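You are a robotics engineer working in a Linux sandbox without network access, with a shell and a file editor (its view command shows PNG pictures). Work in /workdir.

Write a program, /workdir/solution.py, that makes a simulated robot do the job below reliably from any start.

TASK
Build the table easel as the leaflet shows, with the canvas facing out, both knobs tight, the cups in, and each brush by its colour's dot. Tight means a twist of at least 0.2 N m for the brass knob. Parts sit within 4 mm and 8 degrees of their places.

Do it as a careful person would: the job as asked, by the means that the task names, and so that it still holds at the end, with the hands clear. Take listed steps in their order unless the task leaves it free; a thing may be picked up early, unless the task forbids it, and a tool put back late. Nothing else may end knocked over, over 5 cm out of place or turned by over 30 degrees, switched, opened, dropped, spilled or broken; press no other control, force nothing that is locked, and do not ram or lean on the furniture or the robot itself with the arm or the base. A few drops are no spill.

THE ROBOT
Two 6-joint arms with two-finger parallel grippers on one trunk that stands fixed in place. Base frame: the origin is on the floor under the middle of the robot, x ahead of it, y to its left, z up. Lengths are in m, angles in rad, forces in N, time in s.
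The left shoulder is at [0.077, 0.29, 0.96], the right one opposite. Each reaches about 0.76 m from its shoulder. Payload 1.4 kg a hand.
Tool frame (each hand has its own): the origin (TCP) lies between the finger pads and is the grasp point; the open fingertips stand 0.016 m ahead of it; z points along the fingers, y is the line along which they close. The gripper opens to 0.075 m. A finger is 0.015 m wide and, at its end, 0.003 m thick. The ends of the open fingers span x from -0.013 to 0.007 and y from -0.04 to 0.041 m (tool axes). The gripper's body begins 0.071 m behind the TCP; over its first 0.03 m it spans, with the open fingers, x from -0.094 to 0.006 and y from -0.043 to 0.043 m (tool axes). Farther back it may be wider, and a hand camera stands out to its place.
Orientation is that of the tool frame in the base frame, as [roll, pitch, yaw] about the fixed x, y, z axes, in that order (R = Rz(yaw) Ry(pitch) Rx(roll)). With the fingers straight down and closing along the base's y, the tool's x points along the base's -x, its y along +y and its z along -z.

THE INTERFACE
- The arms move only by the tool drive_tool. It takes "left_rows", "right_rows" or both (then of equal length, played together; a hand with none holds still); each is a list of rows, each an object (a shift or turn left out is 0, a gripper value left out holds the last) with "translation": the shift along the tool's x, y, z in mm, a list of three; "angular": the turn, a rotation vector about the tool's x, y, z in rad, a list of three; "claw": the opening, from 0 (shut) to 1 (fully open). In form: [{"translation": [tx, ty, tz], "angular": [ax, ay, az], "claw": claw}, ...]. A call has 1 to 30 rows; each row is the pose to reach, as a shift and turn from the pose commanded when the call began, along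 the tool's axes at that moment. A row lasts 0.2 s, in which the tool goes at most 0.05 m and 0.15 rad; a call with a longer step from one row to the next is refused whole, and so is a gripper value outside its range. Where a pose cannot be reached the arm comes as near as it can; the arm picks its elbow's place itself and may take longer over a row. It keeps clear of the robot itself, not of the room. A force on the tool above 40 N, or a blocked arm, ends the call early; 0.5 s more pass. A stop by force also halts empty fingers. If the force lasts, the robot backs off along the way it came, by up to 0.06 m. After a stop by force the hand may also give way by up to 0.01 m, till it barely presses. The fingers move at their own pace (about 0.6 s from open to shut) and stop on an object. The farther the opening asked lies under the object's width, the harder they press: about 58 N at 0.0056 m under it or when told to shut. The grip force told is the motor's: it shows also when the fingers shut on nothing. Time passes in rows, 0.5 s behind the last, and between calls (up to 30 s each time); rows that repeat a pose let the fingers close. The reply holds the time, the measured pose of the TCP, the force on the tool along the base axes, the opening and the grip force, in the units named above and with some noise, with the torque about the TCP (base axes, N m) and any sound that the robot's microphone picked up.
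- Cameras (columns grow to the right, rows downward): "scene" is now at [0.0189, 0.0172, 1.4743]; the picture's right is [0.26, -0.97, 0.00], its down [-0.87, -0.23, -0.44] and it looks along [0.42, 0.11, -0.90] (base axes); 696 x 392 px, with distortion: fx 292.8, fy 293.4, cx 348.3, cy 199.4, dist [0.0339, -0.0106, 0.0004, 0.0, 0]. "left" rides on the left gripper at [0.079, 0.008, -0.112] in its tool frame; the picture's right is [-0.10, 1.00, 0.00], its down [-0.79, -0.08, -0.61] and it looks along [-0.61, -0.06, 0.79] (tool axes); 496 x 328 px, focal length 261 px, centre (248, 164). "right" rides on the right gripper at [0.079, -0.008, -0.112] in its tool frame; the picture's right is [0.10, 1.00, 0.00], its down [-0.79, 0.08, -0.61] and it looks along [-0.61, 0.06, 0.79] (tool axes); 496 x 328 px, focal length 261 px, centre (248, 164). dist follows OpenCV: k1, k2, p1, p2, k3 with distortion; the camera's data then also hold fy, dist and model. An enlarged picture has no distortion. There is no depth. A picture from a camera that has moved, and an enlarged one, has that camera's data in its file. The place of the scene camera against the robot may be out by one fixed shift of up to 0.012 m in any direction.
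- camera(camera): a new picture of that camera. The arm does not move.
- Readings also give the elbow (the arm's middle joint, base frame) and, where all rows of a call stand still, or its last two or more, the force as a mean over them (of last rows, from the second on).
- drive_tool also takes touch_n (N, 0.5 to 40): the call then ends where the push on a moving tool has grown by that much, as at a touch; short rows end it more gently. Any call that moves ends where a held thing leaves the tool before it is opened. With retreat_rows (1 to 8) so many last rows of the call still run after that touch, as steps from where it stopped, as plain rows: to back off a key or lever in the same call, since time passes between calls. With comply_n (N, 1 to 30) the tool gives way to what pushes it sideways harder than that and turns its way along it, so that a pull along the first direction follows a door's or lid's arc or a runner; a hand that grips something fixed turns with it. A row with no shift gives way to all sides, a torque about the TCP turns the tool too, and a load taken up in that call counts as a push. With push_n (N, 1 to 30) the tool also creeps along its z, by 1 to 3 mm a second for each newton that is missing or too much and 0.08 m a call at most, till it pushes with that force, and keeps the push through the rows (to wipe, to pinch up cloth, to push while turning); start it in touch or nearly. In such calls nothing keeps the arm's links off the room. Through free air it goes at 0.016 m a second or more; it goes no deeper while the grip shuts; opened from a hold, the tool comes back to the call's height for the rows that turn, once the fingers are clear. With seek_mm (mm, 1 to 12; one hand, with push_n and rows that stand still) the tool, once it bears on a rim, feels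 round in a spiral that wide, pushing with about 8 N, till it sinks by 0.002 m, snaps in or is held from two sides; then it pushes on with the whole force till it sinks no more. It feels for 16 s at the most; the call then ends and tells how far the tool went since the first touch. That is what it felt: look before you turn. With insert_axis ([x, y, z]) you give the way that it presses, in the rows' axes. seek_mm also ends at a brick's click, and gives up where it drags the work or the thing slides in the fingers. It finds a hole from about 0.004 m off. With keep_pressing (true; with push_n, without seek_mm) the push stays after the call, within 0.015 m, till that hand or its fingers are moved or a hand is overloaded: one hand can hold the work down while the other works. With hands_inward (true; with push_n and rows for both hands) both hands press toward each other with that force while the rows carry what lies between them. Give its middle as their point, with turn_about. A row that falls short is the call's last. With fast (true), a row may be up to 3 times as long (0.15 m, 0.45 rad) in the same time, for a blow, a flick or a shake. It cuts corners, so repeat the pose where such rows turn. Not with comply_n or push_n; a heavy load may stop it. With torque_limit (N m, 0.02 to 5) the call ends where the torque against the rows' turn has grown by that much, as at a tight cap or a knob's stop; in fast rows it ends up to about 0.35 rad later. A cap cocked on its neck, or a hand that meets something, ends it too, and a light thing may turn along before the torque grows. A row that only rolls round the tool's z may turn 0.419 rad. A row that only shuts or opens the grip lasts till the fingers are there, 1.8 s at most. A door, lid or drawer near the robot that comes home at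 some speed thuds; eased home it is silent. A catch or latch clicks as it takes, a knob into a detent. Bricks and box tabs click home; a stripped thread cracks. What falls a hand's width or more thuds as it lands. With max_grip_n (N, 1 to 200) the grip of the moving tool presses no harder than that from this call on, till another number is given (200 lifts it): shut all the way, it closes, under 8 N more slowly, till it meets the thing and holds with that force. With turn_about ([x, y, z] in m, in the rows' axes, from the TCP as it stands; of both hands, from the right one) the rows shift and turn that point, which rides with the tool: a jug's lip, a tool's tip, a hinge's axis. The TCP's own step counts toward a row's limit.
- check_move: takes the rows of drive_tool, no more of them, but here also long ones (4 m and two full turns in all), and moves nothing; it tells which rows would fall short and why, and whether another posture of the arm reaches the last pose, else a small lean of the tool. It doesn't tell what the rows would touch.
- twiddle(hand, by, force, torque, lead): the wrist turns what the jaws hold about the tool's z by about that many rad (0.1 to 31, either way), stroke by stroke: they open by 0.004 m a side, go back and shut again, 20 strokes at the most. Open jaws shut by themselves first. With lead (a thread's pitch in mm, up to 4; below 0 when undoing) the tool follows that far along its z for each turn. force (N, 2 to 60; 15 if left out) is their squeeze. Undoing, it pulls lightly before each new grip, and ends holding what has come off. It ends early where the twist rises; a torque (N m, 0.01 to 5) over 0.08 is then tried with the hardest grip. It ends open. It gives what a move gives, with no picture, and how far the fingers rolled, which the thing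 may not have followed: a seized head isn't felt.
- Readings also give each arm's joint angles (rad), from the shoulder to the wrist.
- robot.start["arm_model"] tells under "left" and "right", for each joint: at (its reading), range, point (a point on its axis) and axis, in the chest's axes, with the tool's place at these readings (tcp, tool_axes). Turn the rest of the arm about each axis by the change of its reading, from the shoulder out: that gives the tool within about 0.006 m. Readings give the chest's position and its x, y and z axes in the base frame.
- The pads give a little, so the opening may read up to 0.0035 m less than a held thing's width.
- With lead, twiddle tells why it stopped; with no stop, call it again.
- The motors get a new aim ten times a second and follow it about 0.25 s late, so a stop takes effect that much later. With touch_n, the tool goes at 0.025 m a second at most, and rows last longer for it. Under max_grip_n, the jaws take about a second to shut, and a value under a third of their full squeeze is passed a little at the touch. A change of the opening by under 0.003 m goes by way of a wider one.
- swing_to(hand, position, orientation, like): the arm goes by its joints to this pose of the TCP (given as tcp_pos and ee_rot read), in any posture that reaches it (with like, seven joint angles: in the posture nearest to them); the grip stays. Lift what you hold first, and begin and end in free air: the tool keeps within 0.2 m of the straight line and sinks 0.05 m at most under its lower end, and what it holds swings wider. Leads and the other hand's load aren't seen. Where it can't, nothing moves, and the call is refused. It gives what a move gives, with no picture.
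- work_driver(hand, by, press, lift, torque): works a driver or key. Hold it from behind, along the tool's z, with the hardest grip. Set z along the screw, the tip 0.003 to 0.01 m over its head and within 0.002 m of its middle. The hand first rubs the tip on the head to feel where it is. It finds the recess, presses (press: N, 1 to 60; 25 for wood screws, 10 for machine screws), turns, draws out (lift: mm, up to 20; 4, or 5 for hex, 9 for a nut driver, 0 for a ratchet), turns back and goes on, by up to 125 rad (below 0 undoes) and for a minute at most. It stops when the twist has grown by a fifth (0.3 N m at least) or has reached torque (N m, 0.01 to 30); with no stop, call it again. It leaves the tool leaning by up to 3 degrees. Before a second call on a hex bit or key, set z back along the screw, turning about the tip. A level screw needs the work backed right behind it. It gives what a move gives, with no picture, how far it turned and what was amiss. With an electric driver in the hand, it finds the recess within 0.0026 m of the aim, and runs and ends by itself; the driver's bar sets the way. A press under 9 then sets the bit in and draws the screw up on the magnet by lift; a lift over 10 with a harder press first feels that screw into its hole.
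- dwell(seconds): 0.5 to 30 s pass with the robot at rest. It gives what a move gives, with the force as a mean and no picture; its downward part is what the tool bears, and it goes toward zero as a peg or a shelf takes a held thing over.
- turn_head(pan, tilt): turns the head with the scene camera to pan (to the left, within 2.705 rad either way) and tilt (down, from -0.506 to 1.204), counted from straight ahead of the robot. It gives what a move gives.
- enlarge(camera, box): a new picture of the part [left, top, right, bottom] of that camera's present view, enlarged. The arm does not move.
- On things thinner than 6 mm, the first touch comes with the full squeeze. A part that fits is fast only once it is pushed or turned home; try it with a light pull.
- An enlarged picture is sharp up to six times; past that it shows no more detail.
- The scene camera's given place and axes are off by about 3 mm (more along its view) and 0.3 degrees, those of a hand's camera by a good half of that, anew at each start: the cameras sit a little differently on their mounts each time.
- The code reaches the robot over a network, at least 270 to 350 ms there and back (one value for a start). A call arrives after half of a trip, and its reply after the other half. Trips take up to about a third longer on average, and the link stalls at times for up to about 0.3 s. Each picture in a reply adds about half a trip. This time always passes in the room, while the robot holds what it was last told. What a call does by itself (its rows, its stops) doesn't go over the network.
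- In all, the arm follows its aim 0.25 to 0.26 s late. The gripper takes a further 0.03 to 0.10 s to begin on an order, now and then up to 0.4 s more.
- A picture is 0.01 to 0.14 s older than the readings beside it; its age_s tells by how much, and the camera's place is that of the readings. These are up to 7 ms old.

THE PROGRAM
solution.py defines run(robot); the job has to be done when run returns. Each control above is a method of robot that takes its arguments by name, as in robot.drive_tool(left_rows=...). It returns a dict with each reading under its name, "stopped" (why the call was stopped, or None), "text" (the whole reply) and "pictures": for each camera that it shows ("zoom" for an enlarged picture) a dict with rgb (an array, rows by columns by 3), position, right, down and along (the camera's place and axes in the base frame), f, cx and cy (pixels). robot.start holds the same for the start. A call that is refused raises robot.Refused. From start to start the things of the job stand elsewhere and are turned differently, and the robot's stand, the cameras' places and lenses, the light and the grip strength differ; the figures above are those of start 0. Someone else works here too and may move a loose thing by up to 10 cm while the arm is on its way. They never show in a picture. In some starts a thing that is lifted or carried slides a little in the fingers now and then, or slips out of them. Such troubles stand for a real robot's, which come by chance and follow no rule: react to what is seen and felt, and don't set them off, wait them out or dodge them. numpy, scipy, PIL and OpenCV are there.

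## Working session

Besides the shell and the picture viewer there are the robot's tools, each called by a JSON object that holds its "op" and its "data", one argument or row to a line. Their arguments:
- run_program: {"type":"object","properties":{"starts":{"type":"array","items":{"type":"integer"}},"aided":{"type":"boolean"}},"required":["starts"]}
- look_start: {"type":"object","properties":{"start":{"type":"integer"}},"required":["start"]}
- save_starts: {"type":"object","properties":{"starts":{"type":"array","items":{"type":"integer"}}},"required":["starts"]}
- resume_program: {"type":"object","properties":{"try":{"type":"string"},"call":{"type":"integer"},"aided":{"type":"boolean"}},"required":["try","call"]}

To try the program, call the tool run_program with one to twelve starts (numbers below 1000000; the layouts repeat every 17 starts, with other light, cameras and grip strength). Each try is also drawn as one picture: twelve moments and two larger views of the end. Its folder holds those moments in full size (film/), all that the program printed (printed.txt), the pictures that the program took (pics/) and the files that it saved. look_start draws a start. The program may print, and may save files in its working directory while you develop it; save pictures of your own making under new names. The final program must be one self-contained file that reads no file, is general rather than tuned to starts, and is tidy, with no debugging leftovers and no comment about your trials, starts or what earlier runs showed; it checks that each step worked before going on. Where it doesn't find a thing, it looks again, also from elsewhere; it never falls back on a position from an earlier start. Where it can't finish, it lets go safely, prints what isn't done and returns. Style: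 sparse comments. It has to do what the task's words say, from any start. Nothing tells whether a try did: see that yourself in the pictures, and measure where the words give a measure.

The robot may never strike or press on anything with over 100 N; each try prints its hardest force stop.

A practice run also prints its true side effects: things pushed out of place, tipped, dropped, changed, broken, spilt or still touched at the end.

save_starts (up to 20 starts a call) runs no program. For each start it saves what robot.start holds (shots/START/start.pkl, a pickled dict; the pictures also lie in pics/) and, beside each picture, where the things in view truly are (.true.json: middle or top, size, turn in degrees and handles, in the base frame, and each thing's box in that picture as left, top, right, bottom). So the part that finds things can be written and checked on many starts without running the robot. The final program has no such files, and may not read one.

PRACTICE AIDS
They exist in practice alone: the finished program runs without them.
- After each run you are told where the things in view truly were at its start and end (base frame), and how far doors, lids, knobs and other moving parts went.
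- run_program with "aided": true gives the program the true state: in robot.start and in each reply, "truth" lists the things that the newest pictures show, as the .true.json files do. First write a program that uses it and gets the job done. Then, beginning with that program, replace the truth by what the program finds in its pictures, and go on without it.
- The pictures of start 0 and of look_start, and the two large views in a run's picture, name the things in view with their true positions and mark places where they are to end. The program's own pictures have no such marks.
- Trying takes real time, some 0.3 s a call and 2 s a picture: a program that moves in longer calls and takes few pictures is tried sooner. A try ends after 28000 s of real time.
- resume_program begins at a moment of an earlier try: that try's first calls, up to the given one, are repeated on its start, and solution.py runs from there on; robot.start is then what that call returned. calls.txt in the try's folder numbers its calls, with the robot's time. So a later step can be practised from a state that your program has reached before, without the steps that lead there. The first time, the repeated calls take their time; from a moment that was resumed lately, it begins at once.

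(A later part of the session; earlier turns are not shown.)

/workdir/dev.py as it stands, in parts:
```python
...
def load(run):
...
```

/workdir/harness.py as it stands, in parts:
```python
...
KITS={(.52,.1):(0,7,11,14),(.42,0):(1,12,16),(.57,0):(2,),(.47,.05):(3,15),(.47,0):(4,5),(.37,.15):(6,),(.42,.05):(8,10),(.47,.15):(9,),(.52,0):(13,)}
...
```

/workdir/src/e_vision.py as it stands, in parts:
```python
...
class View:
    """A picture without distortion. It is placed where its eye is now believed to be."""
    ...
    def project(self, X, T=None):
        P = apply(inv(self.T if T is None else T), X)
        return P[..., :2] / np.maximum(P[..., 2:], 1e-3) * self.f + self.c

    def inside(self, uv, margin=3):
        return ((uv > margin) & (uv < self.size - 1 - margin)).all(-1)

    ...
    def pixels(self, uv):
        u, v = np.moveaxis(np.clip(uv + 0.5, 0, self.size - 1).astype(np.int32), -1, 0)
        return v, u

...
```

```bash
cd /workdir && cat src/i_hand.py; cat harness.py
```

```text
from h_plan import *  #dev


# ---------------------------------------------------------------- handling a part

class Handler(Planner):
    def approach(self, thing, arm, G, jaws, offset, fast=True):
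        """Brings the open fingers round a part, guided by the hand's camera. A loose part may have gone."""
        self.park(self.other(arm))
        self.travel(arm, shifted(thing.T @ G, offset), jaws)
        for share in (1, 0.6, 0.6):
            if share < 1:
                arm.glide([shifted(thing.T @ G, offset * share)])
            before = inv(arm.H) @ thing.T @ G
            thing.blur(spread((1.5, 1.5, 0.3), (0.005, 0.005, 0.02)))
            view = arm.picture()
            seen = self.look([view], thing, 0.6)
            if not (seen or fast):
                was, close = thing.T, self.head.picture(apply(thing.T, thing.shape.points))
                above = self.reconsider(thing, [view, close]) or self.follow(thing, [close], least=0.55)
                if not above and False in (seen, above):
                    thing.forget()
                if thing.place is None or norm(gap(thing.T, was) / np.repeat([10 * MM, 0.15], 3)) > 1:
                    raise Setback('it does not lie as it did')
            if seen and norm(gap(inv(arm.H) @ thing.T @ G, before)[:3]) < 2.5 * MM:
                break
        arm.reach([shifted(thing.T @ G, offset * share) for share in (0.6, 0.3, 0.16, 0.08, 0.03, 0)])

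    def seize(self, plan):
        thing, arm, G = plan.thing, plan.arm, plan.turn @ plan.grasp.G
        self.approach(thing, arm, G, *plan.approach, thing.fitted or plan.seat.engages(thing))
        x, _, z, _, turn, _ = gap(inv(thing.T @ G) @ arm.H, np.eye(4))
        arm.set_jaws(0)
        note('gripped', arm.width / MM, plan.grasp.width / MM, arm.grip, arm.force)  #dev
        if abs(arm.width - plan.grasp.width + MM) > (4 if thing.kind in BARS else 2) * MM:
            arm.set_jaws(plan.approach[0])
            arm.glide([shifted(arm.H, plan.approach[1])], 0.008)
            if not thing.fitted:
                thing.forget()
            raise Setback('the grasp missed')
        thing.put(inv(plan.grasp.G @ pose([x, 0, z], rot(EY * turn))), spread((1.5, 0.6, 1.5), (0.015, 0.05, 0.015)), arm)

    def lift(self, plan):
        arm, low = plan.arm, plan.arm.H
        high = shifted(low, EZ * 0.035)
        for _ in range(2):
            arm.glide([high], 0.006)
            note('  lift', gap(arm.H, high) / MM)  #dev
            if arm.H[2, 3] > high[2, 3] - 0.011:
                return
            arm.glide([nudged(low, np.append(rot(EZ * k)[0] * 3 + EZ * 3 * k, EZ * 30 * math.sin(k)) * MM) for k in range(14)])
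        arm.glide([low], 0.006)
        self.let_go(plan)
        raise Setback('it is stuck')

    def watch(self, thing, spot, loose=1.0):
        """Measures a held part against the easel with all cameras that see it."""
        views = [thing.arm.picture(), self.head.picture([spot, thing.middle], max(thing.shape.high[1], 0.03))]
        if not self.other(thing.arm).parked:
            views.append(self.other(thing.arm).picture(spot, 0.065))
        thing.blur(spread((0.3, 0.15, 0.3), (0.004, 0.008, 0.004)) * loose ** 2)
        if self.look(views, thing) is False:
            thing.blur(spread((6, 1, 6), (0.08, 0.2, 0.08)))
            if self.follow(thing, views, 5000) is False:
                raise Setback('it is not seen in the hand')

    def rub(self, plan, marks, radii=0.0, forces=0.0, wiggle=0.0, bias=np.zeros(6)):
        """Takes the held part along its way, circling and wiggling so that it does not catch."""
        thing, arm, seat, aims = plan.thing, plan.arm, plan.seat, []
        axes = swing(EZ, seat.axis())
        rows = np.column_stack(np.broadcast_arrays(marks, radii, forces, wiggle))
        for k, (d, radius, force, sway) in enumerate([*rows, rows[-1] * [1, 0, 1, 0]]):
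            shift = axes @ rot(EZ * 1.1 * k)[:, 0] * radius * MM
            turn = axes @ [0.5 * math.sin(0.9 * k), 0.5 * math.cos(0.9 * k), math.sin(0.55 * k)] * sway * DEG
            T = nudged(seat.short(d) @ plan.twin, bias + np.append(shift, turn))
            aims.append(arm.command(T @ inv(thing.place), axes[:, 2] * force, T[:3, 3]))
        arm.play(aims, 0.02, pressing=True)
        note('  rub', d, force, 'left', seat.left(thing), self.astray(plan) / MM, 'F', arm.force, 'lag', arm.lag / MM)  #dev
        return seat.left(thing)

    def astray(self, plan):
        return gap(plan.thing.T, plan.seat.short(plan.seat.left(plan.thing)) @ plan.twin)

    def relax(self, plan, force):
        arm = plan.arm
        arm.play([arm.command(arm.H, plan.seat.axis() * force, plan.thing.T[:3, 3], moving=False)] * 2, 0.015)
        note('  relax', plan.seat.left(plan.thing), self.astray(plan) / MM, 'F', arm.force, 'lag', arm.lag / MM)  #dev

    def tool(self, plan, d):
        return plan.seat.short(d) @ plan.twin @ inv(plan.thing.place)

    def deliver(self, plan):
        arm = plan.arm
        self.park(self.other(arm))
        self.look([arm.picture()], plan.thing)
        self.travel(arm, self.tool(plan, plan.seat.depth + 16))
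        self.size_up(plan)
        H = self.tool(plan, plan.seat.depth)
        if norm(gap(arm.tool(arm.chain.within_reach(arm.joints(H))), H)[:3]) > 15 * MM and plan.seat.forces:
            raise Setback('it has turned too far in the fingers')
        (self.insert if plan.seat.forces else self.lower)(plan)

    def size_up(self, plan):
        """Finds out just how the held part stands to its place, if need be with the other hand's camera."""
        thing, arm, seat, watcher = plan.thing, plan.arm, plan.seat, self.other(plan.arm)
        mouth = seat.short(seat.depth)[:3, 3]
        self.watch(thing, mouth, 3)
        for _ in range(2 if seat.forces else 0):
            rates = swing(EZ, seat.axis())[:, :2].T @ thing.rates()[:3]
            doubt = math.sqrt(np.linalg.eigvalsh(rates @ self.belief.cov @ rates.T).max())
            note('  doubt', doubt / MM)  #dev
            busy = arm.body(arm.joints(self.tool(plan, 0)), 0.04)
            unlike = None if watcher.parked else watcher.camera[:3, 3]
            if doubt < (1.8 if thing.kind in BARS else 0.8) * MM or not self.view_from_hand(watcher, mouth, busy, unlike):
                break
            self.look([watcher.picture()], thing)
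            self.look([watcher.picture(mouth, 0.065)], thing)

    def press_on(self, plan, until, forces):
        """Works the part along its way, harder each time that it gets no farther."""
        seat, stride, forces = plan.seat, 4, list(forces)
        left = seat.left(plan.thing)
        while forces and left > until:
            guided = left < min(seat.depth - 7, seat.snug)
            count = max(12, int(stride / 2.5))
            marks = np.linspace(left - 1, max(left - stride, seat.stop - 3), count)
            bias = self.astray(plan) * guided * 0.7
            gain = left - self.rub(plan, marks, 1, np.linspace(0.3, 3, count).clip(0, 1) * forces[0], seat.wiggle, bias)
            left, stride = left - gain, np.clip(4 + 2 * gain, 4, 50)
            if gain < 1.5:
                forces.pop(0)
        return left

    def insert(self, plan):
        thing, arm, seat, pushes = plan.thing, plan.arm, plan.seat, 0
        for attempt, radius in enumerate((1.5, 2.5, 1.5, 4, 2.5, 1.5)):
            entered = seat.engages(thing)
            if not entered:
                if attempt in (2, 4):
                    arm.glide([self.tool(plan, seat.depth + 8)], 0.008)
                    self.size_up(plan)
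                arm.reach([self.tool(plan, seat.depth + 5)])
                self.watch(thing, thing.T[:3, 3])
                note('  hover', seat.left(thing), self.astray(plan) / MM)  #dev
                self.rub(plan, np.linspace(seat.depth + 3, seat.depth - 5, 12), radius, np.linspace(-1, 1, 12).clip(0))
                entered = self.press_on(plan, seat.caught - 2.5, (2, 4)) < seat.caught
            if entered:
                self.press_on(plan, seat.stop or -3, np.array(seat.forces) + 2 * min(pushes, 2))
                pushes += 1
            self.relax(plan, 0.7)
            arm.unsettle(6)
            self.watch(thing, thing.T[:3, 3], 2)
            note('  in?', entered, seat.left(thing), self.astray(plan) / MM)  #dev
            if seat.has(thing, seat.stop + 1.5 + 0.7 * max(pushes, 1), 7, 10):
                return
        raise Setback('it does not go in')

    def lower(self, plan):
        self.rub(plan, np.linspace(30, -1, 20), np.linspace(1.5, 0, 20), np.linspace(-2, 0.7, 20).clip(0))
        self.relax(plan, 0.4)

    def back_off(self, arm, thing):
        _, jaws, offset = self.way_out(arm, arm.H, arm.width, self.obstacles(arm, thing), True)
        arm.set_jaws(jaws)
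        arm.glide([shifted(arm.H, offset)], 0.008)

    def let_go(self, plan):
        thing = plan.thing
        if plan.arm.width > 3 * MM:
            thing.put(thing.T, spread((1.2, 1.2, 2), 0.025), about=thing.T[:3, 3])
        else:
            thing.forget()
        self.back_off(plan.arm, thing)

    def move(self, plan):
        """Carries out a plan. After a setback the part is put back, if it is still in the hand."""
        thing, arm = plan.thing, plan.arm
        self.seize(plan)
        racked = thing.kind in SLOTS and thing.T[2, 2] > 0.9
        origin = Seat(lying(thing.T).short, 18, (2,) if racked else (), 1.5)
        try:
            if plan.seat.engages(thing):
                plan.twin = plan.seat.twin(thing)
                self.insert(plan)
            else:
                self.lift(plan)
                self.deliver(plan)
        except Setback:
            arm.rest()
            if arm.held and arm.width > 3 * MM and not plan.seat.engages(thing):
                plan.seat, plan.twin = origin, np.eye(4)
                self.deliver(plan)
            raise
        finally:
            if arm.held:
                self.let_go(plan)
        views = [arm.picture(), self.head.picture(apply(thing.T, thing.shape.points))]
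        if self.look(views, thing) is False:
            thing.blur(spread(5, 0.1))
            if not self.follow(thing, views, 5000):
                thing.forget()
                raise Setback('it did not stay')
        note('RESULT', thing.kind, gap(thing.T, plan.seat.short(0) @ plan.twin) / MM)  #dev

    def draw_board(self, distance):
        """Draws the board toward the robot by the base, which bears on its stops."""
        start, back = self.base.T, self.kit[:3, 0]
        seat = Seat(lambda d: shifted(start, back * (d - distance) * MM), distance, range(5, 22), snug=-9)
        plan = self.plan([self.base], [seat])
        self.seize(plan)
        try:
            self.press_on(plan, 2, seat.forces)
            self.relax(plan, 0.0)
        finally:
            nearer = np.append(back * (distance - seat.left(self.base)) * MM, np.zeros(3))
            self.head.correct(nearer)
            for arm in self.arms:
                arm.correct(np.outer(np.arange(8) == 6, nearer))
            self.base.put(start, spread((0.6, 0.6, 0.05), (0, 0, 0.004)))
            self.back_off(plan.arm, self.base)

    def widest_sweep(self, knob):
        """The arm, its grasp and the headings (degrees, rising) through which it can turn a knob."""
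        options = []
        for arm, tilt in itertools.product(self.arms, range(30, 66, 5)):
            G, obstacles = Grasp((4, 0, 9.5), 0, tilt, 25.8, dip=6.8).G, self.obstacles(arm, knob)

            def free(yaw):
                q = arm.joints(knob.T @ spin(EZ, yaw) @ G)
                return arm.slack(q) > 0.11 and self.room(arm, q, 0.038, obstacles, 0.002) > -MM

            for ok, run in itertools.groupby(range(-147, 148, 7), free):
                yaws = sorted(sorted(run, key=lambda yaw: abs(yaw + 20 * arm.side))[:20])
                if ok and len(yaws) > 5:
                    far = norm(knob.T[:3, 3] - arm.chain.shoulder)
                    options.append((abs(tilt - 45) / 4 - len(yaws) + 10 * far, arm, G, yaws))
        if not options:
            raise Setback('it cannot be turned')
        return min(options, key=lambda option: option[0])[1:]

    def tighten(self, knob, post):
        """Screws a knob down in long strokes. Once it is snug, short ones must keep meeting the full twist."""
        def height():
            return apply(inv(post.T), knob.T[:3, 3])[2] / MM - RAIL_TOP

        def square_up(sunk=0.0):
            R = swing(EZ, post.T[:3, 2]) @ self.kit[:3, :3]
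            knob.put(pose(knob.T[:3, 3] - R[:, 2] * sunk * MM, R), spread(0.5, 0.01))

        def tools(start, end):
            return [knob.T @ spin(EZ, yaw) @ G for yaw in np.linspace(start, end, int(abs(end - start) / 7) + 2)]

        square_up()
        arm, G, sweep = self.widest_sweep(knob)
        middle = now = sweep[len(sweep) // 2]
        snug, firm = height() < 1, 0
        note('SWEEP', arm.name, G[:3, 2] * 10, sweep[0], sweep[-1])  #dev
        self.approach(knob, arm, spin(EZ, now) @ G, 0.04, unit(EZ - tools(now, now)[0][:3, 2]) * 0.04)
        try:
            for stroke in range(int(360 * (THREAD + 6) / np.ptp(sweep)) + 6):
                start, end = (middle + 7, middle - 14) if snug else (sweep[-1], sweep[0])
                arm.reach(tools(now, start), 2 * MM)
                arm.set_jaws(0)
                held, twist, stopped = abs(arm.width - 0.025) < 2 * MM, 0.0, None
                if held:
                    aims = [arm.command(H, -1.2 * EZ, knob.T[:3, 3]) for H in tools(start, end)]
                    limit = TIGHT if snug else TIGHT / 2
                    stopped = arm.send(arm.rows(aims, 0.02), torque_limit=limit)
                    twist = limit if stopped and 'torque' in stopped else arm.torque[2] - 0.05
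                    now = min(sweep, key=lambda yaw: norm(gap(arm.H, tools(yaw, yaw)[0])[3:]))
                    square_up(np.clip(height(), 0, max(start - now, 0) / 360))
                note(' stroke', stroke, held, 'now', now, 'twist', twist, 'snug', snug, 'T', arm.torque * 10, 'w', arm.width / MM, arm.grip, 'height', height())  #dev
                snug, firm = bool(stopped) or twist > TIGHT / 2, firm + 1 if twist >= TIGHT else 0
                arm.set_jaws(0.038)
                if snug or stroke % 3 == 2 or not held:
                    knob.blur(spread(0.5 if held else 3, 0.01))
                    if self.look([arm.picture()], knob) is False and self.confirm(knob, self.head) is False:
                        raise Setback('it is not seen on its stud')
                    square_up()
                if not held:
                    raise Setback('the fingers missed it')
                if firm >= (2 if height() < 1.8 else 5):
                    return
            raise Setback('it does not come tight')
        finally:
            self.back_off(arm, knob)
"""dev harness: logging, recording, truth checks, checkpoints"""
import sys,os; sys.path[:0]=['/workdir','/workdir/src']
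os.environ['OMP_NUM_THREADS']='1'; os.environ['OPENBLAS_NUM_THREADS']='1'
from dev import *
import devlog
from j_job import *
cv2.setNumThreads(1)
KIND={'easel upright':'upright','ledge peg':'peg','bottom brace':'brace','canvas ledge':'ledge','canvas clamp':'clamp','top rail':'rail','painted canvas':'canvas','dipping cup':'cup','brass knob':'knob'}
def overlay(w,v,sc=1):
    im=v.rgb.copy() if sc==1 else cv2.resize(v.rgb,None,fx=sc,fy=sc,interpolation=cv2.INTER_CUBIC); z=np.zeros((6,1))
    for o,sh,T in [(t,t.shape,t.T) for t in w.known()+w.arms[0].fingers+w.arms[1].fingers]+[(s,s,w.kit) for s in [MAT]+PROPS+RACKS]:
        if not w.in_view(v,sh,T): continue
        s=Sight(v,sh,T,z,z,*w.blockers(v.eye,o)); s.prepare(np.zeros(1),4)
        for u,vv in ((s.uv+0.5)*sc-0.5).round().astype(int): im[vv,u]=(0,255,255); im[vv,u+1]=(0,0,255)
    return im
def keep(w,v):
    os.makedirs(OUT[0],exist_ok=True); cv2.imwrite(f'{OUT[0]}/{v.n:04d}{v.eye.name[0]}.png',overlay(w,v)[:,:,::-1],[cv2.IMWRITE_PNG_COMPRESSION,1])
OUT=['ov']
def compare(w,truth,K):
    out=[]
    for t in truth:
        k=KIND.get(t['name'],t['name'].split()[0]); c=np.array(t['centre'])-K
        d=[(norm(apply(inv(w.kit),x.middle)-c),x) for x in w.known() if x.kind==k]
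        if not d: out.append(f'{k}:MISSING'); continue
        e,x=min(d,key=lambda a:a[0]); tl=angle(x.T[:3,2],EZ)/DEG; dy=(heading(x.T[:3,1])/DEG-180-t['yaw']+180)%360-180
        if e>0.0015 or abs(tl-t['tilt'])>3 or (k in('clamp','ledge','canvas') and abs(dy)>3): out.append(f"{k}:{devlog.fmt((apply(inv(w.kit),x.middle)-c)*1000)} tilt {tl:.0f}/{t['tilt']} dyaw {dy:.0f}")
    note('TRUTH',len(w.known()),*out)
KITS={(.52,.1):(0,7,11,14),(.42,0):(1,12,16),(.57,0):(2,),(.47,.05):(3,15),(.47,0):(4,5),(.37,.15):(6,),(.42,.05):(8,10),(.47,.15):(9,),(.52,0):(13,)}
def true_kit(w): return np.array([*min(KITS,key=lambda k:norm(w.kit[:2,3]-k)),.749])
def check_truth(w,x,k):
    K=true_kit(w); m=apply(inv(w.kit),x.middle)
    c=[(norm(np.array(t['centre'])-K-m),t) for n,tr in getattr(w.robot,'truths',[])[-k:] for t in tr if KIND.get(t['name'],t['name'].split()[0])==x.kind]
    if c:
        e,t=min(c,key=lambda a:a[0]); R=w.kit[:3,:3].T@x.T[:3,:3]
        if e<.04: note('     true',(np.array(t['centre'])-K)/MM,'err',(m-t['centre']+K)/MM,f"tilt {angle(R[:,2],EZ)/DEG:.1f}/{t['tilt']}",*([] if x.kind in ROUND else [f"dyaw {(heading(R[:,1])/DEG-t['yaw']+90)%180-90:.1f}"]))
def attach(job,robot):
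    job.robot=job.head.robot=robot
    for a in job.arms: a.robot=robot
def setup(robot):
    robot=Rec(robot); devlog.HOOK.update(n=lambda:robot.n,file=open('log.txt','w'),view=keep,check=check_truth); return robot
class Replay:
    Refused=type('Refused',(Exception,),{})
    def __init__(s,run): s.C=load(run); s.start=s.C[0][2]; s.n=s.n0=0
    def __getattr__(s,name):
        def call(**kw):
            s.n+=1; nm,k,r=s.C[s.n-s.n0]; assert nm==name,(s.n,nm,name)
            if isinstance(r,str): raise s.Refused(r)
            return r
        return call
import types,marshal
def make_func(code,module,defaults,cells): return types.FunctionType(marshal.loads(code),vars(sys.modules[module]),None,defaults,tuple(types.CellType(c) for c in cells))
class Pk(pickle.Pickler):
    def reducer_override(s,f):
        if isinstance(f,types.FunctionType) and '<locals>' in f.__qualname__: return make_func,(marshal.dumps(f.__code__),f.__module__,f.__defaults__,[c.cell_contents for c in f.__closure__ or ()])
        return NotImplemented
def checkpoint(job,robot,k):
    attach(job,None)
    try:
        with open(f'ck{k}.pkl','wb') as f: Pk(f).dump((job,robot.n))
    except Exception as e: note('NO CHECKPOINT',e)
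    attach(job,robot)
def restore(run,k,robot):
    job,n=pickle.load(open(rundir(run)+f'/ck{k}.pkl','rb')); attach(job,robot); robot.n=n
    for a in job.arms: a.__dict__.setdefault('trim',np.zeros(3)); a.__dict__.setdefault('held',None)
    return job
def final(job):
    job.keep_up(); r=job.robot.enlarge(camera='scene',box=[int(v) for v in np.clip(np.concatenate([f(job.head.whole.project(apply(job.kit,[(-.12,.15,0),(-.12,-.15,0),(0,.15,.27),(0,-.15,.27)])),axis=0) for f in(np.min,np.max)]),0,[696,392]*2)])
    note('FINAL',*[f"{t['name']}{devlog.fmt((np.array(t['centre'])-true_kit(job))/MM)}{t['tilt']}" for t in r.get('truth') or []])
def inject(job,robot,drops,step):
    """lets the held part fall, to practise the recovery: drops = {step: share of the carry, or 0 for the lift}"""
    send=Arm.send
    def dropping(arm,aims,jaws=None,**kw):
        who=[f.name for f in __import__('traceback').extract_stack()]; when=drops.get(step[0])
        if arm.held and when is not None and aims and ('lift' in who if when==0 else 'travel' in who and norm(aims[-1][:2,3]-arm.aim[:2,3])>.07):
            del drops[step[0]]; send(arm,aims[:max(1,int(len(aims)*(when or .9)))]); w=arm.width
            send(arm,[arm.aim]*4,w+.008); send(arm,[arm.aim]*2,0); note('INJECTED drop',arm.held.kind,apply(inv(job.kit),arm.held.middle)/MM,'w',arm.width/MM)
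            if arm.width>.003: send(arm,[arm.aim]*2,w+.01); send(arm,arm.rows([shifted(arm.aim,EZ*.02-arm.aim[:3,2]*.03)],.02)); send(arm,[arm.aim]*2,0)
            arm.anchor(arm.reading); return 'the held thing left the tool'
        return send(arm,aims,jaws,**kw)
    Arm.send=dropping
def drive(robot,first=0,last=99,src=None,drops={}):
    import traceback
    robot=setup(robot); t0=time.time()
    try:
        if src: job=restore(src,first,robot)
        else:
            job=Job(robot); job.survey()
            tr=robot.start.get('truth') or []; b=[t for t in tr if t['name']=='bottom brace']
            if b: b=b[0]['centre']; compare(job,tr,np.array([b[0]+.03,b[1]-.19,.749]))
        step=[0]; inject(job,robot,dict(drops.get(int(os.getcwd().split('start')[-1].split('_')[0]),{})),step)
        for k,(name,action) in list(enumerate(job.steps()))[first:last+2]:
            step[0]=k
            checkpoint(job,robot,k); note('STEP',k,name,'real',round(time.time()-t0),'cpu',round(time.process_time()))
            if k<=last and not job.carry_out(name,action): 
                note('GAVE UP',name)
                if k<10: break
        if last==99: job.withdraw(); final(job)
    except Exception: note('CRASH',traceback.format_exc(-3))
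```

```bash
cd /workdir && ls runs | tail -30; time ./py tmp/stress.py "[(1,0,0,(1,1,1)),(1.2,0.7,3,(1.05,1,.93))]" 22_30 24_42 24_28
```

```text
014_start9
015_start0
016_start0
017_start1
017_start2
017_start5
017_start9
018_start1
019_start1
019_start9
020_start18
020_start19
020_start22
020_start23
021_start18
021_start19
021_start22
021_start23
022_start20
022_start24
022_start30
022_start39
023_start21
023_start25
023_start27
023_start33
024_start28
024_start29
024_start42
024_start44
22_30 1 0.8  missing [] [] []
22_30 1.2 0.67  missing ['clamp'] ['brace:[4.3 199.4 3.2] tilt 1/0'] []
24_42 1 0.8  missing [] [] []
24_42 1.2 0.66  missing ['clamp'] ['upright:[0.6 20.0 4.2] tilt 2/0', 'brace:[-195.4 -576.3 -9.0] tilt 91/0'] ['UNSURE blue s86:0.57/-0.6 col 0.86']
24_28 1 0.79  missing [] [] []
24_28 1.2 0.66  missing ['clamp'] ['brace:[161.7 56.9 -8.3] tilt 90/0', 'rail:[-1.7 -2.3 3.8] tilt 1/0'] ['UNSURE brace s344:0.51/1.3 col 0.97']
real	2m1.684s
user	2m0.418s
sys	0m0.693s
```

```bash
cd /workdir && cat src/f_robot.py
```

```text
from e_vision import *  #dev


# ---------------------------------------------------------------- what is believed about robot and parts

class Setback(Exception):
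    """A step did not go as planned."""


class Belief:
    """One joint Gaussian over the errors of all that is estimated; each owner has a block in it."""

    def __init__(self):
        self.cov, self.owners = np.zeros((0, 0)), []

    def claim(self, owner, cov):
        self.cov = block_diag(self.cov, cov)
        self.owners.append(owner)
        return slice(len(self.cov) - len(cov), len(self.cov))

    def rates(self, block, M):
        out = np.zeros((6, len(self.cov)))
        out[:, block] = M
        return out

    def blur(self, block, cov, keep=1.0):
        self.cov[block] *= keep
        self.cov[:, block] *= keep
        self.cov[block, block] += cov

    def jolt(self, members, centre, cov):
        """Adds the doubt from one rigid move of several (block, place) about a centre."""
        rates = sum(self.rates(block, lever(place - centre).T) for block, place in members)
        self.cov += rates.T @ cov @ rates

    def whiten(self, rates):
        """Nudges with these rates as L @ x with x unit normal, and what x tells about all errors."""
        L = np.linalg.cholesky(rates @ self.cov @ rates.T + 1e-9 * np.eye(len(rates)))
        return L, np.linalg.solve(L, rates @ self.cov).T

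    def observe(self, rates, change, deviation):
        """Learns that one quantity with these rates is off by a change, give or take a deviation."""
        L, gain = self.whiten(rates[None])
        share = L ** 2 / (L ** 2 + deviation ** 2)
        self.learn(SimpleNamespace(gain=gain, x=(change * share / L)[0], cov=1 - share))

    def learn(self, fit):
        change = fit.gain @ fit.x
        self.cov -= fit.gain @ (np.eye(len(fit.x)) - fit.cov) @ fit.gain.T
        for owner in self.owners:
            owner.correct(change[owner.block])


class Thing:
    """A part. Its place counts from the room, or from the tool of the arm that holds it."""

    def __init__(self, kind, belief):
        self.kind, self.belief = kind, belief
        self.block = belief.claim(self, spread(0, 0))
        self.place = self.arm = None
        self.fitted, self.seats = False, None

    @property
    def shape(self):
        return SHAPES[self.kind]

    @property
    def T(self):
        return self.arm.H @ self.place if self.arm else self.place

    @property
    def middle(self):
        return apply(self.T, self.shape.middle)

    def put(self, place, cov, arm=None, about=None):
        self.forget()
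        self.place, self.arm = place, arm
        if arm:
            arm.held = self
        self.blur(cov, 0.0, about)

    def forget(self):
        if self.arm:
            self.arm.held = None
        self.place = self.arm = None

    def blur(self, cov, keep=1.0, about=None):
        """Adds doubt: about a given point, the grasp point if held, the foot if fitted, else the middle."""
        if about is None:
            about = np.zeros(3) if self.arm else self.place[:3, 3] if self.fitted else self.middle
        M = lever(self.place[:3, 3] - about)
        if self.fitted and self.kind == 'upright':  # it can only rock in its mortise
            M[:, :3] *= 0.15
        if self.kind in ROUND:
            M = M @ block_diag(np.eye(3), np.eye(3) - np.outer(self.place[:3, 2], self.place[:3, 2]))
        self.belief.blur(self.block, M @ cov @ M.T, keep)

    def doubt(self):
        d = np.diag(self.belief.cov)[self.block]
        return math.sqrt(abs(d[:3].sum() + np.median(d[3:]) * self.shape.radius ** 2))

    def rates(self):
        if not self.arm:
            return self.belief.rates(self.block, np.eye(6))
        return self.arm.rates_at(self.T) + self.belief.rates(self.block, np.kron(np.eye(2), self.arm.H[:3, :3]))

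    def correct(self, change):
        if self.place is not None:
            self.place = nudged(self.place, change)


class Finger:
    def __init__(self, arm, side):
        self.arm, self.side = arm, side

    @property
    def shape(self):
        return FINGERS[self.side]

    @property
    def T(self):
        return self.arm.H @ pose(EY * self.side * self.arm.width / 2)

    def rates(self):
        return self.arm.rates_at(self.T)


class Eye:
    """What the head's camera and the hands' cameras have in common."""
    gains = np.ones(3)

    def picture(self, around=None, margin=0.03):
        """The whole view, or the part round some points enlarged."""
        zoom = 1
        if around is not None:
            uv = self.whole.project(np.atleast_2d(around))
            pad = margin * self.whole.f / norm(np.atleast_2d(around).mean(0) - self.camera[:3, 3])
            zoom = min(6, (self.whole.size / (np.ptp(uv, axis=0) + 2 * pad)).min())
        if zoom < 1.2:
            view = self.whole = View(self.robot.camera(camera=self.name)['pictures'][self.name], self)
        else:
            size = np.ceil(self.whole.size / zoom)
            corner = np.clip((uv.min(0) + uv.max(0) - size) / 2, 0, self.whole.size - size).round()
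            box = [int(v) for v in (*corner, *(corner + size))]
            view = View(self.robot.enlarge(camera=self.name, box=box)['pictures']['zoom'], self)
        self.told(view.told)
        view.n = getattr(self.robot, 'n', 0)  #dev
        return view


class Head(Eye):
    name = 'scene'

    def __init__(self, robot, belief):
        self.robot, self.belief = robot, belief
        self.block = belief.claim(self, spread(0, 0))
        self.camera = self.whole = None

    def turn(self, pan, tilt):
        self.robot.turn_head(pan=pan, tilt=tilt)
        self.robot.dwell(seconds=0.5)
        self.camera = None
        self.belief.blur(self.block, spread(4, 0.007), 0.0)
        return self.picture()

    def told(self, T):
        if self.camera is None:
            self.camera = T
        self.belief.blur(self.block, spread(0.05, 0.0001))

    def rates(self):
        return self.belief.rates(self.block, np.eye(6))

    def correct(self, change):
        if self.camera is not None:
            self.camera = nudged(self.camera, change)


def rows_of(steps):
    """Rows for drive_tool; their turns run on smoothly past half a turn."""
    rows, last = [], np.zeros(3)
    for M in steps:
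        turn = rotvec(M[:3, :3])
        last = min(turn, turn - 2 * math.pi * unit(turn), key=lambda option: norm(option - last))
        rows.append({'translation': (M[:3, 3] / MM).tolist(), 'angular': last.tolist()})
    return rows


class Arm(Eye):
    """An arm with its camera. Poses are true ones: pictures teach it how far its readings are off."""
    ERRORS = np.array([
        [0.025] * 6,                                   # the joints' zeros
        [0.0, 0.004, 0.004, 0.015, 0.02, 0.02],        # sag for each N m
        [0.0, 0.002, 0.002, 0.004, 0.004, 0.004],      # play taken up by gravity
        [0.002] * 6,                                   # play taken up by the last move
        [0.005] * 6,                                   # the joints' gains
        [0.0012, 0.0012, 0.0012, 0.002, 0.002, 0.003], # what changes from stop to stop
        [0.009, 0.009, 0.009, 0.008, 0.008, 0.008],    # the shoulder's place
        [0.0018, 0.0018, 0.003, 0.004, 0.004, 0.004]]) # the camera's place on the hand
    USUAL = np.array([0, 0.5, -0.2, -0.9, 0, 0])
    STIFFNESS = np.array([80, 80, 80, 10, 10, 10])
    FRICTION = np.array([[0.14, 0.0, 0.18, 0.025, 0.025, 0.015], [0, 0.045, 0, 0, 0, 0]])  # N m, and share of the load

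    def __init__(self, robot, name, belief):
        self.robot, self.name, self.belief = robot, name, belief
        self.side = 1 if name == 'left' else -1
        self.chain = Chain(robot.start['arm_model'][name], np.array(robot.start['chest position']))
        self.block = belief.claim(self, np.diag(self.ERRORS.ravel() ** 2))
        self.mount_block = slice(self.block.start + 36, self.block.start + 42)
        self.errors, self.drift, self.angles = np.zeros((8, 6)), np.zeros(6), None
        self.fingers = [Finger(self, side) for side in (-1, 1)]
        self.whole = View(robot.start['pictures'][name], self)
        self.aim = self.pose_in(robot.start)
        self.lens = inv(self.aim) @ self.whole.told
        self.parked, self.trim, self.held = False, np.zeros(3), None
        self.wish, self.sense = self.chain.solve(self.aim), np.zeros(6)
        self.read(robot.start)

    def pose_in(self, reply):
        return pose(reply[self.name + '_tcp_pos'], from_rpy(reply[self.name + '_ee_rot']))

    def read(self, reply):
        self.width, self.grip = reply[self.name + '_gripper_width'], reply[self.name + '_finger_force']
        self.force = np.array(reply.get(self.name + '_mean force', reply[self.name + '_force']))
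        self.torque, self.posture = np.array(reply[self.name + '_torque']), list(reply[self.name + '_joint angles'])
        self.stands_at(self.pose_in(reply))

    def told(self, T):
        self.stands_at(T @ inv(self.lens))

    def stands_at(self, reading):
        angles = self.chain.solve(reading)
        if self.angles is not None:
            keep = math.exp(-0.01 - norm(angles - self.angles) / 0.2)
            self.unsettle(1 - keep ** 2, keep)
        self.reading, self.angles = reading, angles
        self.lag = self.chain.solve(self.aim) - angles
        idle = self.friction(angles) / self.STIFFNESS + 0.0025
        self.terms = self.error_terms(angles, self.STIFFNESS * (self.lag - np.clip(self.lag, -idle, idle)))
        self.correct(np.zeros(self.errors.size))

    def unsettle(self, amount, keep=1.0):
        block = slice(self.block.start + 30, self.block.start + 36)
        self.belief.blur(block, np.diag(self.ERRORS[5] ** 2) * amount, keep)

    def gravity(self, q):
        T, points, axes = self.chain.forward(q)
        centres = np.vstack([(points[1:4] + points[2:5]) / 2, apply(T, [[-0.044, 0, -0.15], [-0.04, 0, -0.085]])])
        weights = np.triu(np.ones((6, 6)))[:, 1:] * [12.8, 9.8, 4.9, 3.9, 6.9]
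        moment = weights @ centres - weights.sum(1, keepdims=True) * points
        return moment[:, 0] * axes[:, 1] - moment[:, 1] * axes[:, 0]

    def friction(self, q):
        return self.FRICTION[0] + self.FRICTION[1] * np.abs(self.gravity(q))

    def error_terms(self, q, effort):
        load = self.gravity(q) - effort
        return np.array([np.ones(6), load, np.tanh(load / 0.05), self.drift, q - self.USUAL, np.ones(6)])

    def correct(self, change):
        self.errors += change.reshape(8, 6)
        self.mount = shifted(turned_about(np.eye(4), self.chain.shoulder, self.errors[6, 3:]), self.errors[6, :3])
        self.q = self.angles + (self.terms * self.errors[:6]).sum(0)
        self.H = self.tool(self.q)
        self.camera = self.H @ self.lens @ nudged(np.eye(4), self.errors[7])

    def rates_at(self, T):
        J = self.chain.jacobian(self.q)
        M = np.hstack([J * term for term in self.terms] + [lever(self.H[:3, 3] - self.chain.shoulder), 0 * J])
        return self.belief.rates(self.block, lever(T[:3, 3] - self.H[:3, 3]) @ M)

    def rates(self):
        out = self.rates_at(self.camera)
        out[:, self.block.stop - 6:self.block.stop] = np.kron(np.eye(2), self.camera[:3, :3])
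        return out

    def tool(self, q):
        return self.mount @ self.chain.forward(q)[0]

    def joints(self, H):
        return self.chain.solve(inv(self.mount) @ H)

    def slack(self, q):
        return np.minimum(self.chain.slack(q - self.q + self.angles), self.chain.slack(q) + 0.02)

    def body(self, q, width):
        """The shapes of forearm, wrist, palm, camera and the two fingers, each with its pose."""
        fore, wrist, H = (self.mount @ T for T in self.chain.links(q))
        return [(FOREARM, fore), (WRIST, wrist), (PALM, H), (CAMERAS[self.side], H)] + [
            (FINGERS[side], H @ pose(EY * side * width / 2)) for side in (-1, 1)]

    def command(self, H, force=np.zeros(3), point=np.zeros(3), moving=True):
        """The pose to ask for next, so that the tool truly gets to H against load and friction, and presses at a point."""
        q, wrench = self.joints(shifted(H, self.trim * moving)), np.append(force, np.cross(point - H[:3, 3], force))
        if self.held:
            lift = EZ * WEIGHTS.get(self.held.kind, 0.1)
            wrench += np.append(lift, np.cross(H[:3, :3] @ apply(self.held.place, self.held.shape.middle), lift))
        effort = wrench @ self.chain.jacobian(q)
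        terms = self.error_terms(q - self.q + self.angles, effort)
        terms[[3, 5]] *= math.exp(-norm(q - self.q) / 0.2)
        q = q - (terms * self.errors[:6]).sum(0)
        self.wish, self.sense = q, np.clip(self.sense + (q - self.wish) / 0.0015, -1, 1) * moving
        q = q + (effort + self.sense * self.friction(q)) / self.STIFFNESS
        return self.chain.forward(self.chain.within_reach(q))[0]

    def send(self, aims, jaws=None, **options):
        """Plays commanded poses, one a row. Gives why the arm was stopped, or None."""
        while aims:
            steps = list(itertools.takewhile(lambda M: norm(rotvec(M[:3, :3])) < 2.6,
                                             (inv(self.aim) @ A for A in aims[:30])))
            rows = rows_of(steps)
            if jaws is not None:
                rows[0]['claw'] = float(np.clip(jaws / OPENING, 0, 1))
            reply = self.robot.drive_tool(**{self.name + '_rows': rows}, **options)
            for step in np.diff(self.chain.solve(np.array([self.aim] + aims[:len(rows)])), axis=0):
                self.drift = np.clip(self.drift + step / 0.007, -1, 1)
            self.aim, aims = aims[len(rows) - 1], aims[len(rows):]
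            self.unsettle(0.1, 0.95)
            self.read(reply)
            self.parked = False
            stopped = reply['stopped'] or next((why for key, why in reply.items() if 'out of reach' in key), None)
            if stopped:
                note('stopped', stopped)  #dev
                self.anchor(self.reading)
                return stopped
        return None

    def vet(self, aims):
        rows = rows_of(inv(self.aim) @ np.array(aims[::-1][::len(aims) // 30 + 1][::-1]))
        verdict = self.robot.check_move(**{self.name + '_rows': rows})['text']
        if 'fall short' in verdict:
            raise Setback(verdict)

    def rows(self, aims, pace):
        """Straight lines through commanded poses, no more than pace in a row."""
        rows = [self.aim]
        for aim in aims:
            start, step = rows[-1], gap(aim, rows[-1])
            count = math.ceil(max(norm(step[:3]) / pace, norm(step[3:]) / 0.14, 1))
            rows += [nudged(start, step * k / count) for k in range(1, count + 1)]
        return rows[1:]

    def play(self, aims, pace, jaws=None, pressing=False):
        rows = self.rows(aims, pace)
        if pace > 0.04:
            self.vet(rows)
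        stopped = self.send(rows, jaws)
        if pressing and stopped and 'short by' in stopped:
            stopped = None
        if stopped or (self.held and self.width < 3 * MM):
            raise Setback(stopped or 'it slipped from the fingers')

    def glide(self, poses, pace=0.012, jaws=None):
        self.play([self.command(H) for H in poses], pace, jaws)

    def reach(self, poses, within=1.5 * MM, pace=0.008):
        """Glides through free air, then makes up for what the last pose was missed by."""
        self.glide(poses, pace)
        for _ in range(4):
            off = poses[-1][:3, 3] - self.H[:3, 3]
            note('   reach', off / MM)  #dev
            if norm(off) < within:
                break
            self.trim = np.clip(self.trim + 0.7 * off, -6 * MM, 6 * MM)
            self.glide(poses[-1:])
            within *= 1.15

    def rest(self):
        self.read(self.robot.dwell(seconds=0.5))

    def set_jaws(self, width):
        self.send([self.aim] * 2, width)

    def swing_to(self, aim, **options):
        reply = self.robot.swing_to(hand=self.name, position=aim[:3, 3].tolist(), orientation=to_rpy(aim[:3, :3]), **options)
        self.aim = self.pose_in(reply) if reply['stopped'] else aim
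        self.read(reply)

    def anchor(self, aim):
        """Rows count from the commanded pose. This makes it a known one, close to where the tool is."""
        self.aim = aim
        self.stands_at(self.reading)
        with contextlib.suppress(self.robot.Refused):
            self.swing_to(aim, like=self.posture)
```

```bash
cd /workdir && cat > tmp/bright.py <<'E'
from harness import *
import glob,json
rows=[]
for d in sorted(glob.glob('shots/*/start.pkl')):
    n=int(d.split('/')[1]); s=pickle.load(open(d,'rb')); p=s['pictures']['scene']; rgb=np.array(p['rgb'])
    tj=glob.glob(f'shots/{n}/pics/*scene*.true.json')
    tr=json.load(open(tj[0])); tr=tr if isinstance(tr,list) else tr.get('things',tr)
    class E: gains=np.ones(3); name='scene'
    v=View(p,E); E.camera=v.told
    K=[k for k,l in KITS.items() if n%17 in l][0]; K=np.array([*K,.749])
    X=np.array(list(itertools.product(np.linspace(MAT.low[0], MAT.high[0], 22)[1:-1], np.linspace(-0.4, 0.4, 60), [0])))+K
    uv=v.project(X); uv=uv[v.inside(uv)]; px=v.rgb[v.pixels(uv)].astype(float)
    g=px[(px[:,1]>px[:,0]*1.05)&(px[:,1]>px[:,2]*1.0)]
    m=np.median(g,0) if len(g)>30 else np.zeros(3)
    rows.append((m.sum(),n,m))
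for r in sorted(rows,key=lambda r:-r[0])[:12]: print(r[1],r[2],(MAT_COLOUR/r[2]).round(2))
for r in sorted(rows,key=lambda r:r[0])[:6]: print(r[1],r[2],(MAT_COLOUR/r[2]).round(2))
print([ (r[1],r[2]) for r in rows if r[1]==42],len(rows))
E
./py tmp/bright.py
```

```text
228 [133. 154. 134.] [0.79 0.84 0.86]
234 [130. 154. 134.] [0.81 0.84 0.86]
254 [128. 152. 125.] [0.82 0.86 0.92]
0 [126. 145. 127.] [0.83 0.9  0.91]
269 [125. 142. 129.] [0.84 0.92 0.89]
211 [123. 145. 127.] [0.85 0.9  0.91]
237 [123. 149. 123.] [0.85 0.87 0.93]
218 [117. 144. 131.] [0.9  0.9  0.88]
7 [119.  142.5 125. ] [0.88 0.91 0.92]
14 [118. 142. 122.] [0.89 0.92 0.94]
11 [118. 140. 119.] [0.89 0.93 0.97]
208 [117. 137. 122.] [0.9  0.95 0.94]
267 [66. 80. 67.] [1.59 1.62 1.72]
272 [67. 82. 71.] [1.57 1.59 1.62]
271 [74. 83. 68.] [1.42 1.57 1.69]
212 [78. 86. 70.] [1.35 1.51 1.64]
8 [72. 86. 79.] [1.46 1.51 1.46]
5 [78. 91. 74.] [1.35 1.43 1.55]
[(42, array([100., 120., 105.]))] 97
```

```bash
cd /workdir && cat > tmp/bright2.py <<'E'
from harness import *
import glob,json
for run in sys.argv[1:]:
    C=load(run); n=int(run.split('_')[1]); out=[]
    for k,c in enumerate(C[:12]):
        if not isinstance(c[2],dict): continue
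        for name,p in (c[2].get('pictures') or {}).items():
            if name=='scene' or (name=='zoom' and c[1]['camera']=='scene'):
                class E: gains=np.ones(3); name='scene'
                v=View(p,E); E.camera=v.told
                K=[k for k,l in KITS.items() if n%17 in l][0]; K=np.array([*K,.749])
                X=np.array(list(itertools.product(np.linspace(MAT.low[0], MAT.high[0], 22)[1:-1], np.linspace(-0.4, 0.4, 60), [0])))+K
                uv=v.project(X); uv=uv[v.inside(uv)]; px=v.rgb[v.pixels(uv)].astype(float)
                g=px[(px[:,1]>px[:,0]*1.05)&(px[:,1]>px[:,2]*1.0)]
                if len(g)>30: out.append(f'{k}{name[0]}:{np.median(g,0)[1]:.0f}/{v.rgb.mean():.0f}')
    print(run,*out)
E
./py tmp/bright2.py 24_42 24_28 22_30 24_44 23_21 23_33 21_18 21_19 22_20 22_24 22_39
```

```text
24_42 0s:120/150 5s:139/162 6z:169/172 7z:158/179 8z:167/167 9z:145/183 10z:162/165 11z:150/169
24_28 0s:138/140 5s:163/159 6z:169/164 7z:164/173 8z:168/166 9z:139/170 10z:166/158 11z:153/159
22_30 0s:150/149 5s:158/149 6z:163/155 7z:160/166 8z:164/159 9z:140/159 10z:166/155 11z:166/171
24_44 0s:127/133 5s:149/148 6z:157/146 7z:154/157 8z:157/150 9z:129/156 10z:159/149 11z:152/151
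23_21 0s:146/156 5s:168/167 6z:171/172 7z:171/176 8z:173/167 9z:141/175 10z:172/160 11z:174/175
23_33 0s:123/140 5s:133/147 6z:149/155 7z:148/164 8z:150/152 9z:125/164 10z:154/149 11z:152/166
21_18 0s:126/139 5s:143/144 6z:152/144 7z:144/156 8z:149/147 9z:127/153 10z:148/148 11z:141/151
21_19 0s:118/135 5s:135/132 6z:141/140 7z:134/148 8z:140/141 9z:118/143 10z:136/135 11z:126/138
22_20 0s:112/129 5s:132/141 6z:150/149 7z:144/162 8z:150/152 10z:146/148 11z:135/152
22_24 0s:126/128 5s:132/132 6z:140/137 7z:137/145 8z:141/137 9z:110/142 10z:140/130 11z:144/147
22_39 0s:119/125 5s:134/133 6z:143/134 7z:134/145 8z:141/137 9z:113/137 10z:138/136 11z:123/140
```

```bash
cd /workdir && cat > tmp/pinkv.py <<'E'
from harness import *
from stress import alter
for run in sys.argv[1:]:
    C=load(run)
    for k,c in enumerate(C[:9]):
        if k<6: continue
        p=c[2]['pictures']['zoom']
        for t in c[2].get('truth') or []:
            if t['name'] in('canvas clamp','bottom brace','top rail','canvas ledge'):
                class E: gains=np.ones(3); name='scene'
                v=View(p,E); E.camera=v.told
                l,tp,r,b=[int(x) for x in t['box']]
                uv=v.project(np.array(t['centre'])+[0,0,.006]); 
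                if not v.inside(uv,10): continue
                u,w=uv.astype(int); px=np.median(v.rgb[w-4:w+5,u-10:u+11].reshape(-1,3),0)
                f=lambda px:cv2.cvtColor(np.float32([[px]]),cv2.COLOR_RGB2HSV)[0,0].round(2)
                print(run,k,t['name'],px,f(px),f(np.clip(px*1.2*np.array([1.05,1,.93]),0,255)/np.array([1.05,1,.93])))
E
PYTHONPATH=tmp ./py tmp/pinkv.py 24_42 22_30 23_21 21_18; cat py
```

```text
#!/bin/sh
PYTHONPATH=/workdir:$PYTHONPATH exec python "$@"Traceback (most recent call last):
  File "/workdir/tmp/pinkv.py", line 1, in <module>
    from harness import *
  File "/workdir/harness.py", line 6, in <module>
    from j_job import *
  File "/workdir/src/j_job.py", line 1, in <module>
    from i_hand import *  #dev
    ^^^^^^^^^^^^^^^^^^^^
  File "/workdir/src/i_hand.py", line 1, in <module>
    from h_plan import *  #dev
    ^^^^^^^^^^^^^^^^^^^^
  File "/workdir/src/h_plan.py", line 1, in <module>
    from g_world import *  #dev
    ^^^^^^^^^^^^^^^^^^^^^
  File "/workdir/src/g_world.py", line 1, in <module>
    from f_robot import *  #dev
    ^^^^^^^^^^^^^^^^^^^^^
  File "/workdir/src/f_robot.py", line 1, in <module>
    from e_vision import *  #dev
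    ^^^^^^^^^^^^^^^^^^^^^^
  File "/workdir/src/e_vision.py", line 1, in <module>
    from d_models import *  #dev
    ^^^^^^^^^^^^^^^^^^^^^^
  File "/workdir/src/d_models.py", line 1, in <module>
    from c_shape import *  #dev
    ^^^^^^^^^^^^^^^^^^^^^
  File "/workdir/src/c_shape.py", line 1, in <module>
    from b_kin import *  #dev
    ^^^^^^^^^^^^^^^^^^^
  File "/workdir/src/b_kin.py", line 1, in <module>
    from a_geom import *  #dev
    ^^^^^^^^^^^^^^^^^^^^
  File "/workdir/src/a_geom.py", line 7, in <module>
    import cv2
ModuleNotFoundError: No module named 'cv2'
```

```bash
cd /workdir && ./py tmp/pinkv.py 24_42 22_30 23_21 21_18
```

```text
Traceback (most recent call last):
  File "/workdir/tmp/pinkv.py", line 12, in <module>
    l,tp,r,b=[int(x) for x in t['box']]
                              ~^^^^^^^
KeyError: 'box'
```

```bash
cd /workdir && sed -i '/t\[.box.\]/d' tmp/pinkv.py && ./py tmp/pinkv.py 24_42 22_30 23_21 21_18
```

```text
24_42 7 bottom brace [255. 222. 157.] [ 39.8    0.38 255.  ] [ 70.94   0.26 255.  ]
24_42 7 canvas ledge [101. 201. 210.] [184.95   0.52 210.  ] [184.95   0.52 252.  ]
24_42 7 canvas clamp [255. 164. 215.] [326.37   0.36 255.  ] [285.15   0.24 258.  ]
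24_42 7 top rail [160. 119.  91.] [ 24.35   0.43 160.  ] [ 24.35   0.43 192.  ]
24_42 8 bottom brace [255. 230. 164.] [ 43.52   0.36 255.  ] [ 72.52   0.23 255.  ]
24_42 8 canvas ledge [105. 208. 218.] [185.31   0.52 218.  ] [185.31   0.52 261.6 ]
24_42 8 canvas clamp [255. 170. 222.] [323.29   0.33 255.  ] [277.36   0.23 266.4 ]
24_42 8 top rail [167. 124.  95.] [ 24.17   0.43 167.  ] [ 24.17   0.43 200.4 ]
22_30 7 bottom brace [247. 199. 147.] [ 31.2   0.4 247. ] [ 56.34   0.27 242.86]
22_30 7 canvas ledge [ 98. 188. 202.] [188.08   0.51 202.  ] [188.08   0.51 242.4 ]
22_30 7 canvas clamp [255. 156. 204.] [330.91   0.39 255.  ] [297.98   0.24 244.8 ]
22_30 7 top rail [144. 104.  83.] [ 20.66   0.42 144.  ] [ 20.66   0.42 172.8 ]
22_30 8 bottom brace [253. 206. 153.] [ 31.8   0.4 253. ] [ 64.1    0.26 247.2 ]
22_30 8 canvas ledge [101. 195. 210.] [188.26   0.52 210.  ] [188.26   0.52 252.  ]
22_30 8 top rail [149. 108.  86.] [ 20.95   0.42 149.  ] [ 20.95   0.42 178.8 ]
23_21 7 bottom brace [254. 215. 150.] [ 37.5    0.41 254.  ] [ 69.71   0.29 255.  ]
23_21 7 canvas ledge [108. 204. 213.] [185.14   0.49 213.  ] [185.14   0.49 255.6 ]
23_21 7 canvas clamp [255. 151. 201.] [331.15   0.41 255.  ] [301.61   0.25 242.86]
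23_21 7 top rail [155. 110.  85.] [ 21.43   0.45 155.  ] [ 21.43   0.45 186.  ]
23_21 8 bottom brace [255. 218. 153.] [ 38.24   0.4  255.  ] [ 70.2    0.28 255.  ]
23_21 8 canvas ledge [110. 207. 216.] [185.09   0.49 216.  ] [185.09   0.49 259.2 ]
23_21 8 canvas clamp [255. 153. 204.] [330.    0.4 255. ] [298.1    0.25 244.8 ]
23_21 8 top rail [157. 112.  86.] [ 21.97   0.45 157.  ] [ 21.97   0.45 188.4 ]
21_18 7 bottom brace [232. 188. 137.] [ 32.21   0.41 232.  ] [ 46.8    0.32 242.86]
21_18 7 canvas ledge [ 97. 179. 190.] [187.1    0.49 190.  ] [187.1    0.49 228.  ]
21_18 7 canvas clamp [242. 145. 186.] [334.64   0.4  242.  ] [317.13   0.28 242.86]
21_18 7 top rail [140.  98.  77.] [ 20.     0.45 140.  ] [ 20.     0.45 168.  ]
21_18 8 bottom brace [236. 194. 143.] [ 32.9    0.39 236.  ] [ 51.53   0.29 242.86]
21_18 8 canvas ledge [101. 185. 197.] [187.5    0.49 197.  ] [187.5    0.49 236.4 ]
21_18 8 canvas clamp [243. 151. 192.] [333.26   0.38 243.  ] [312.12   0.25 242.86]
21_18 8 top rail [144. 102.  79.] [ 21.23   0.45 144.  ] [ 21.23   0.45 172.8 ]
```

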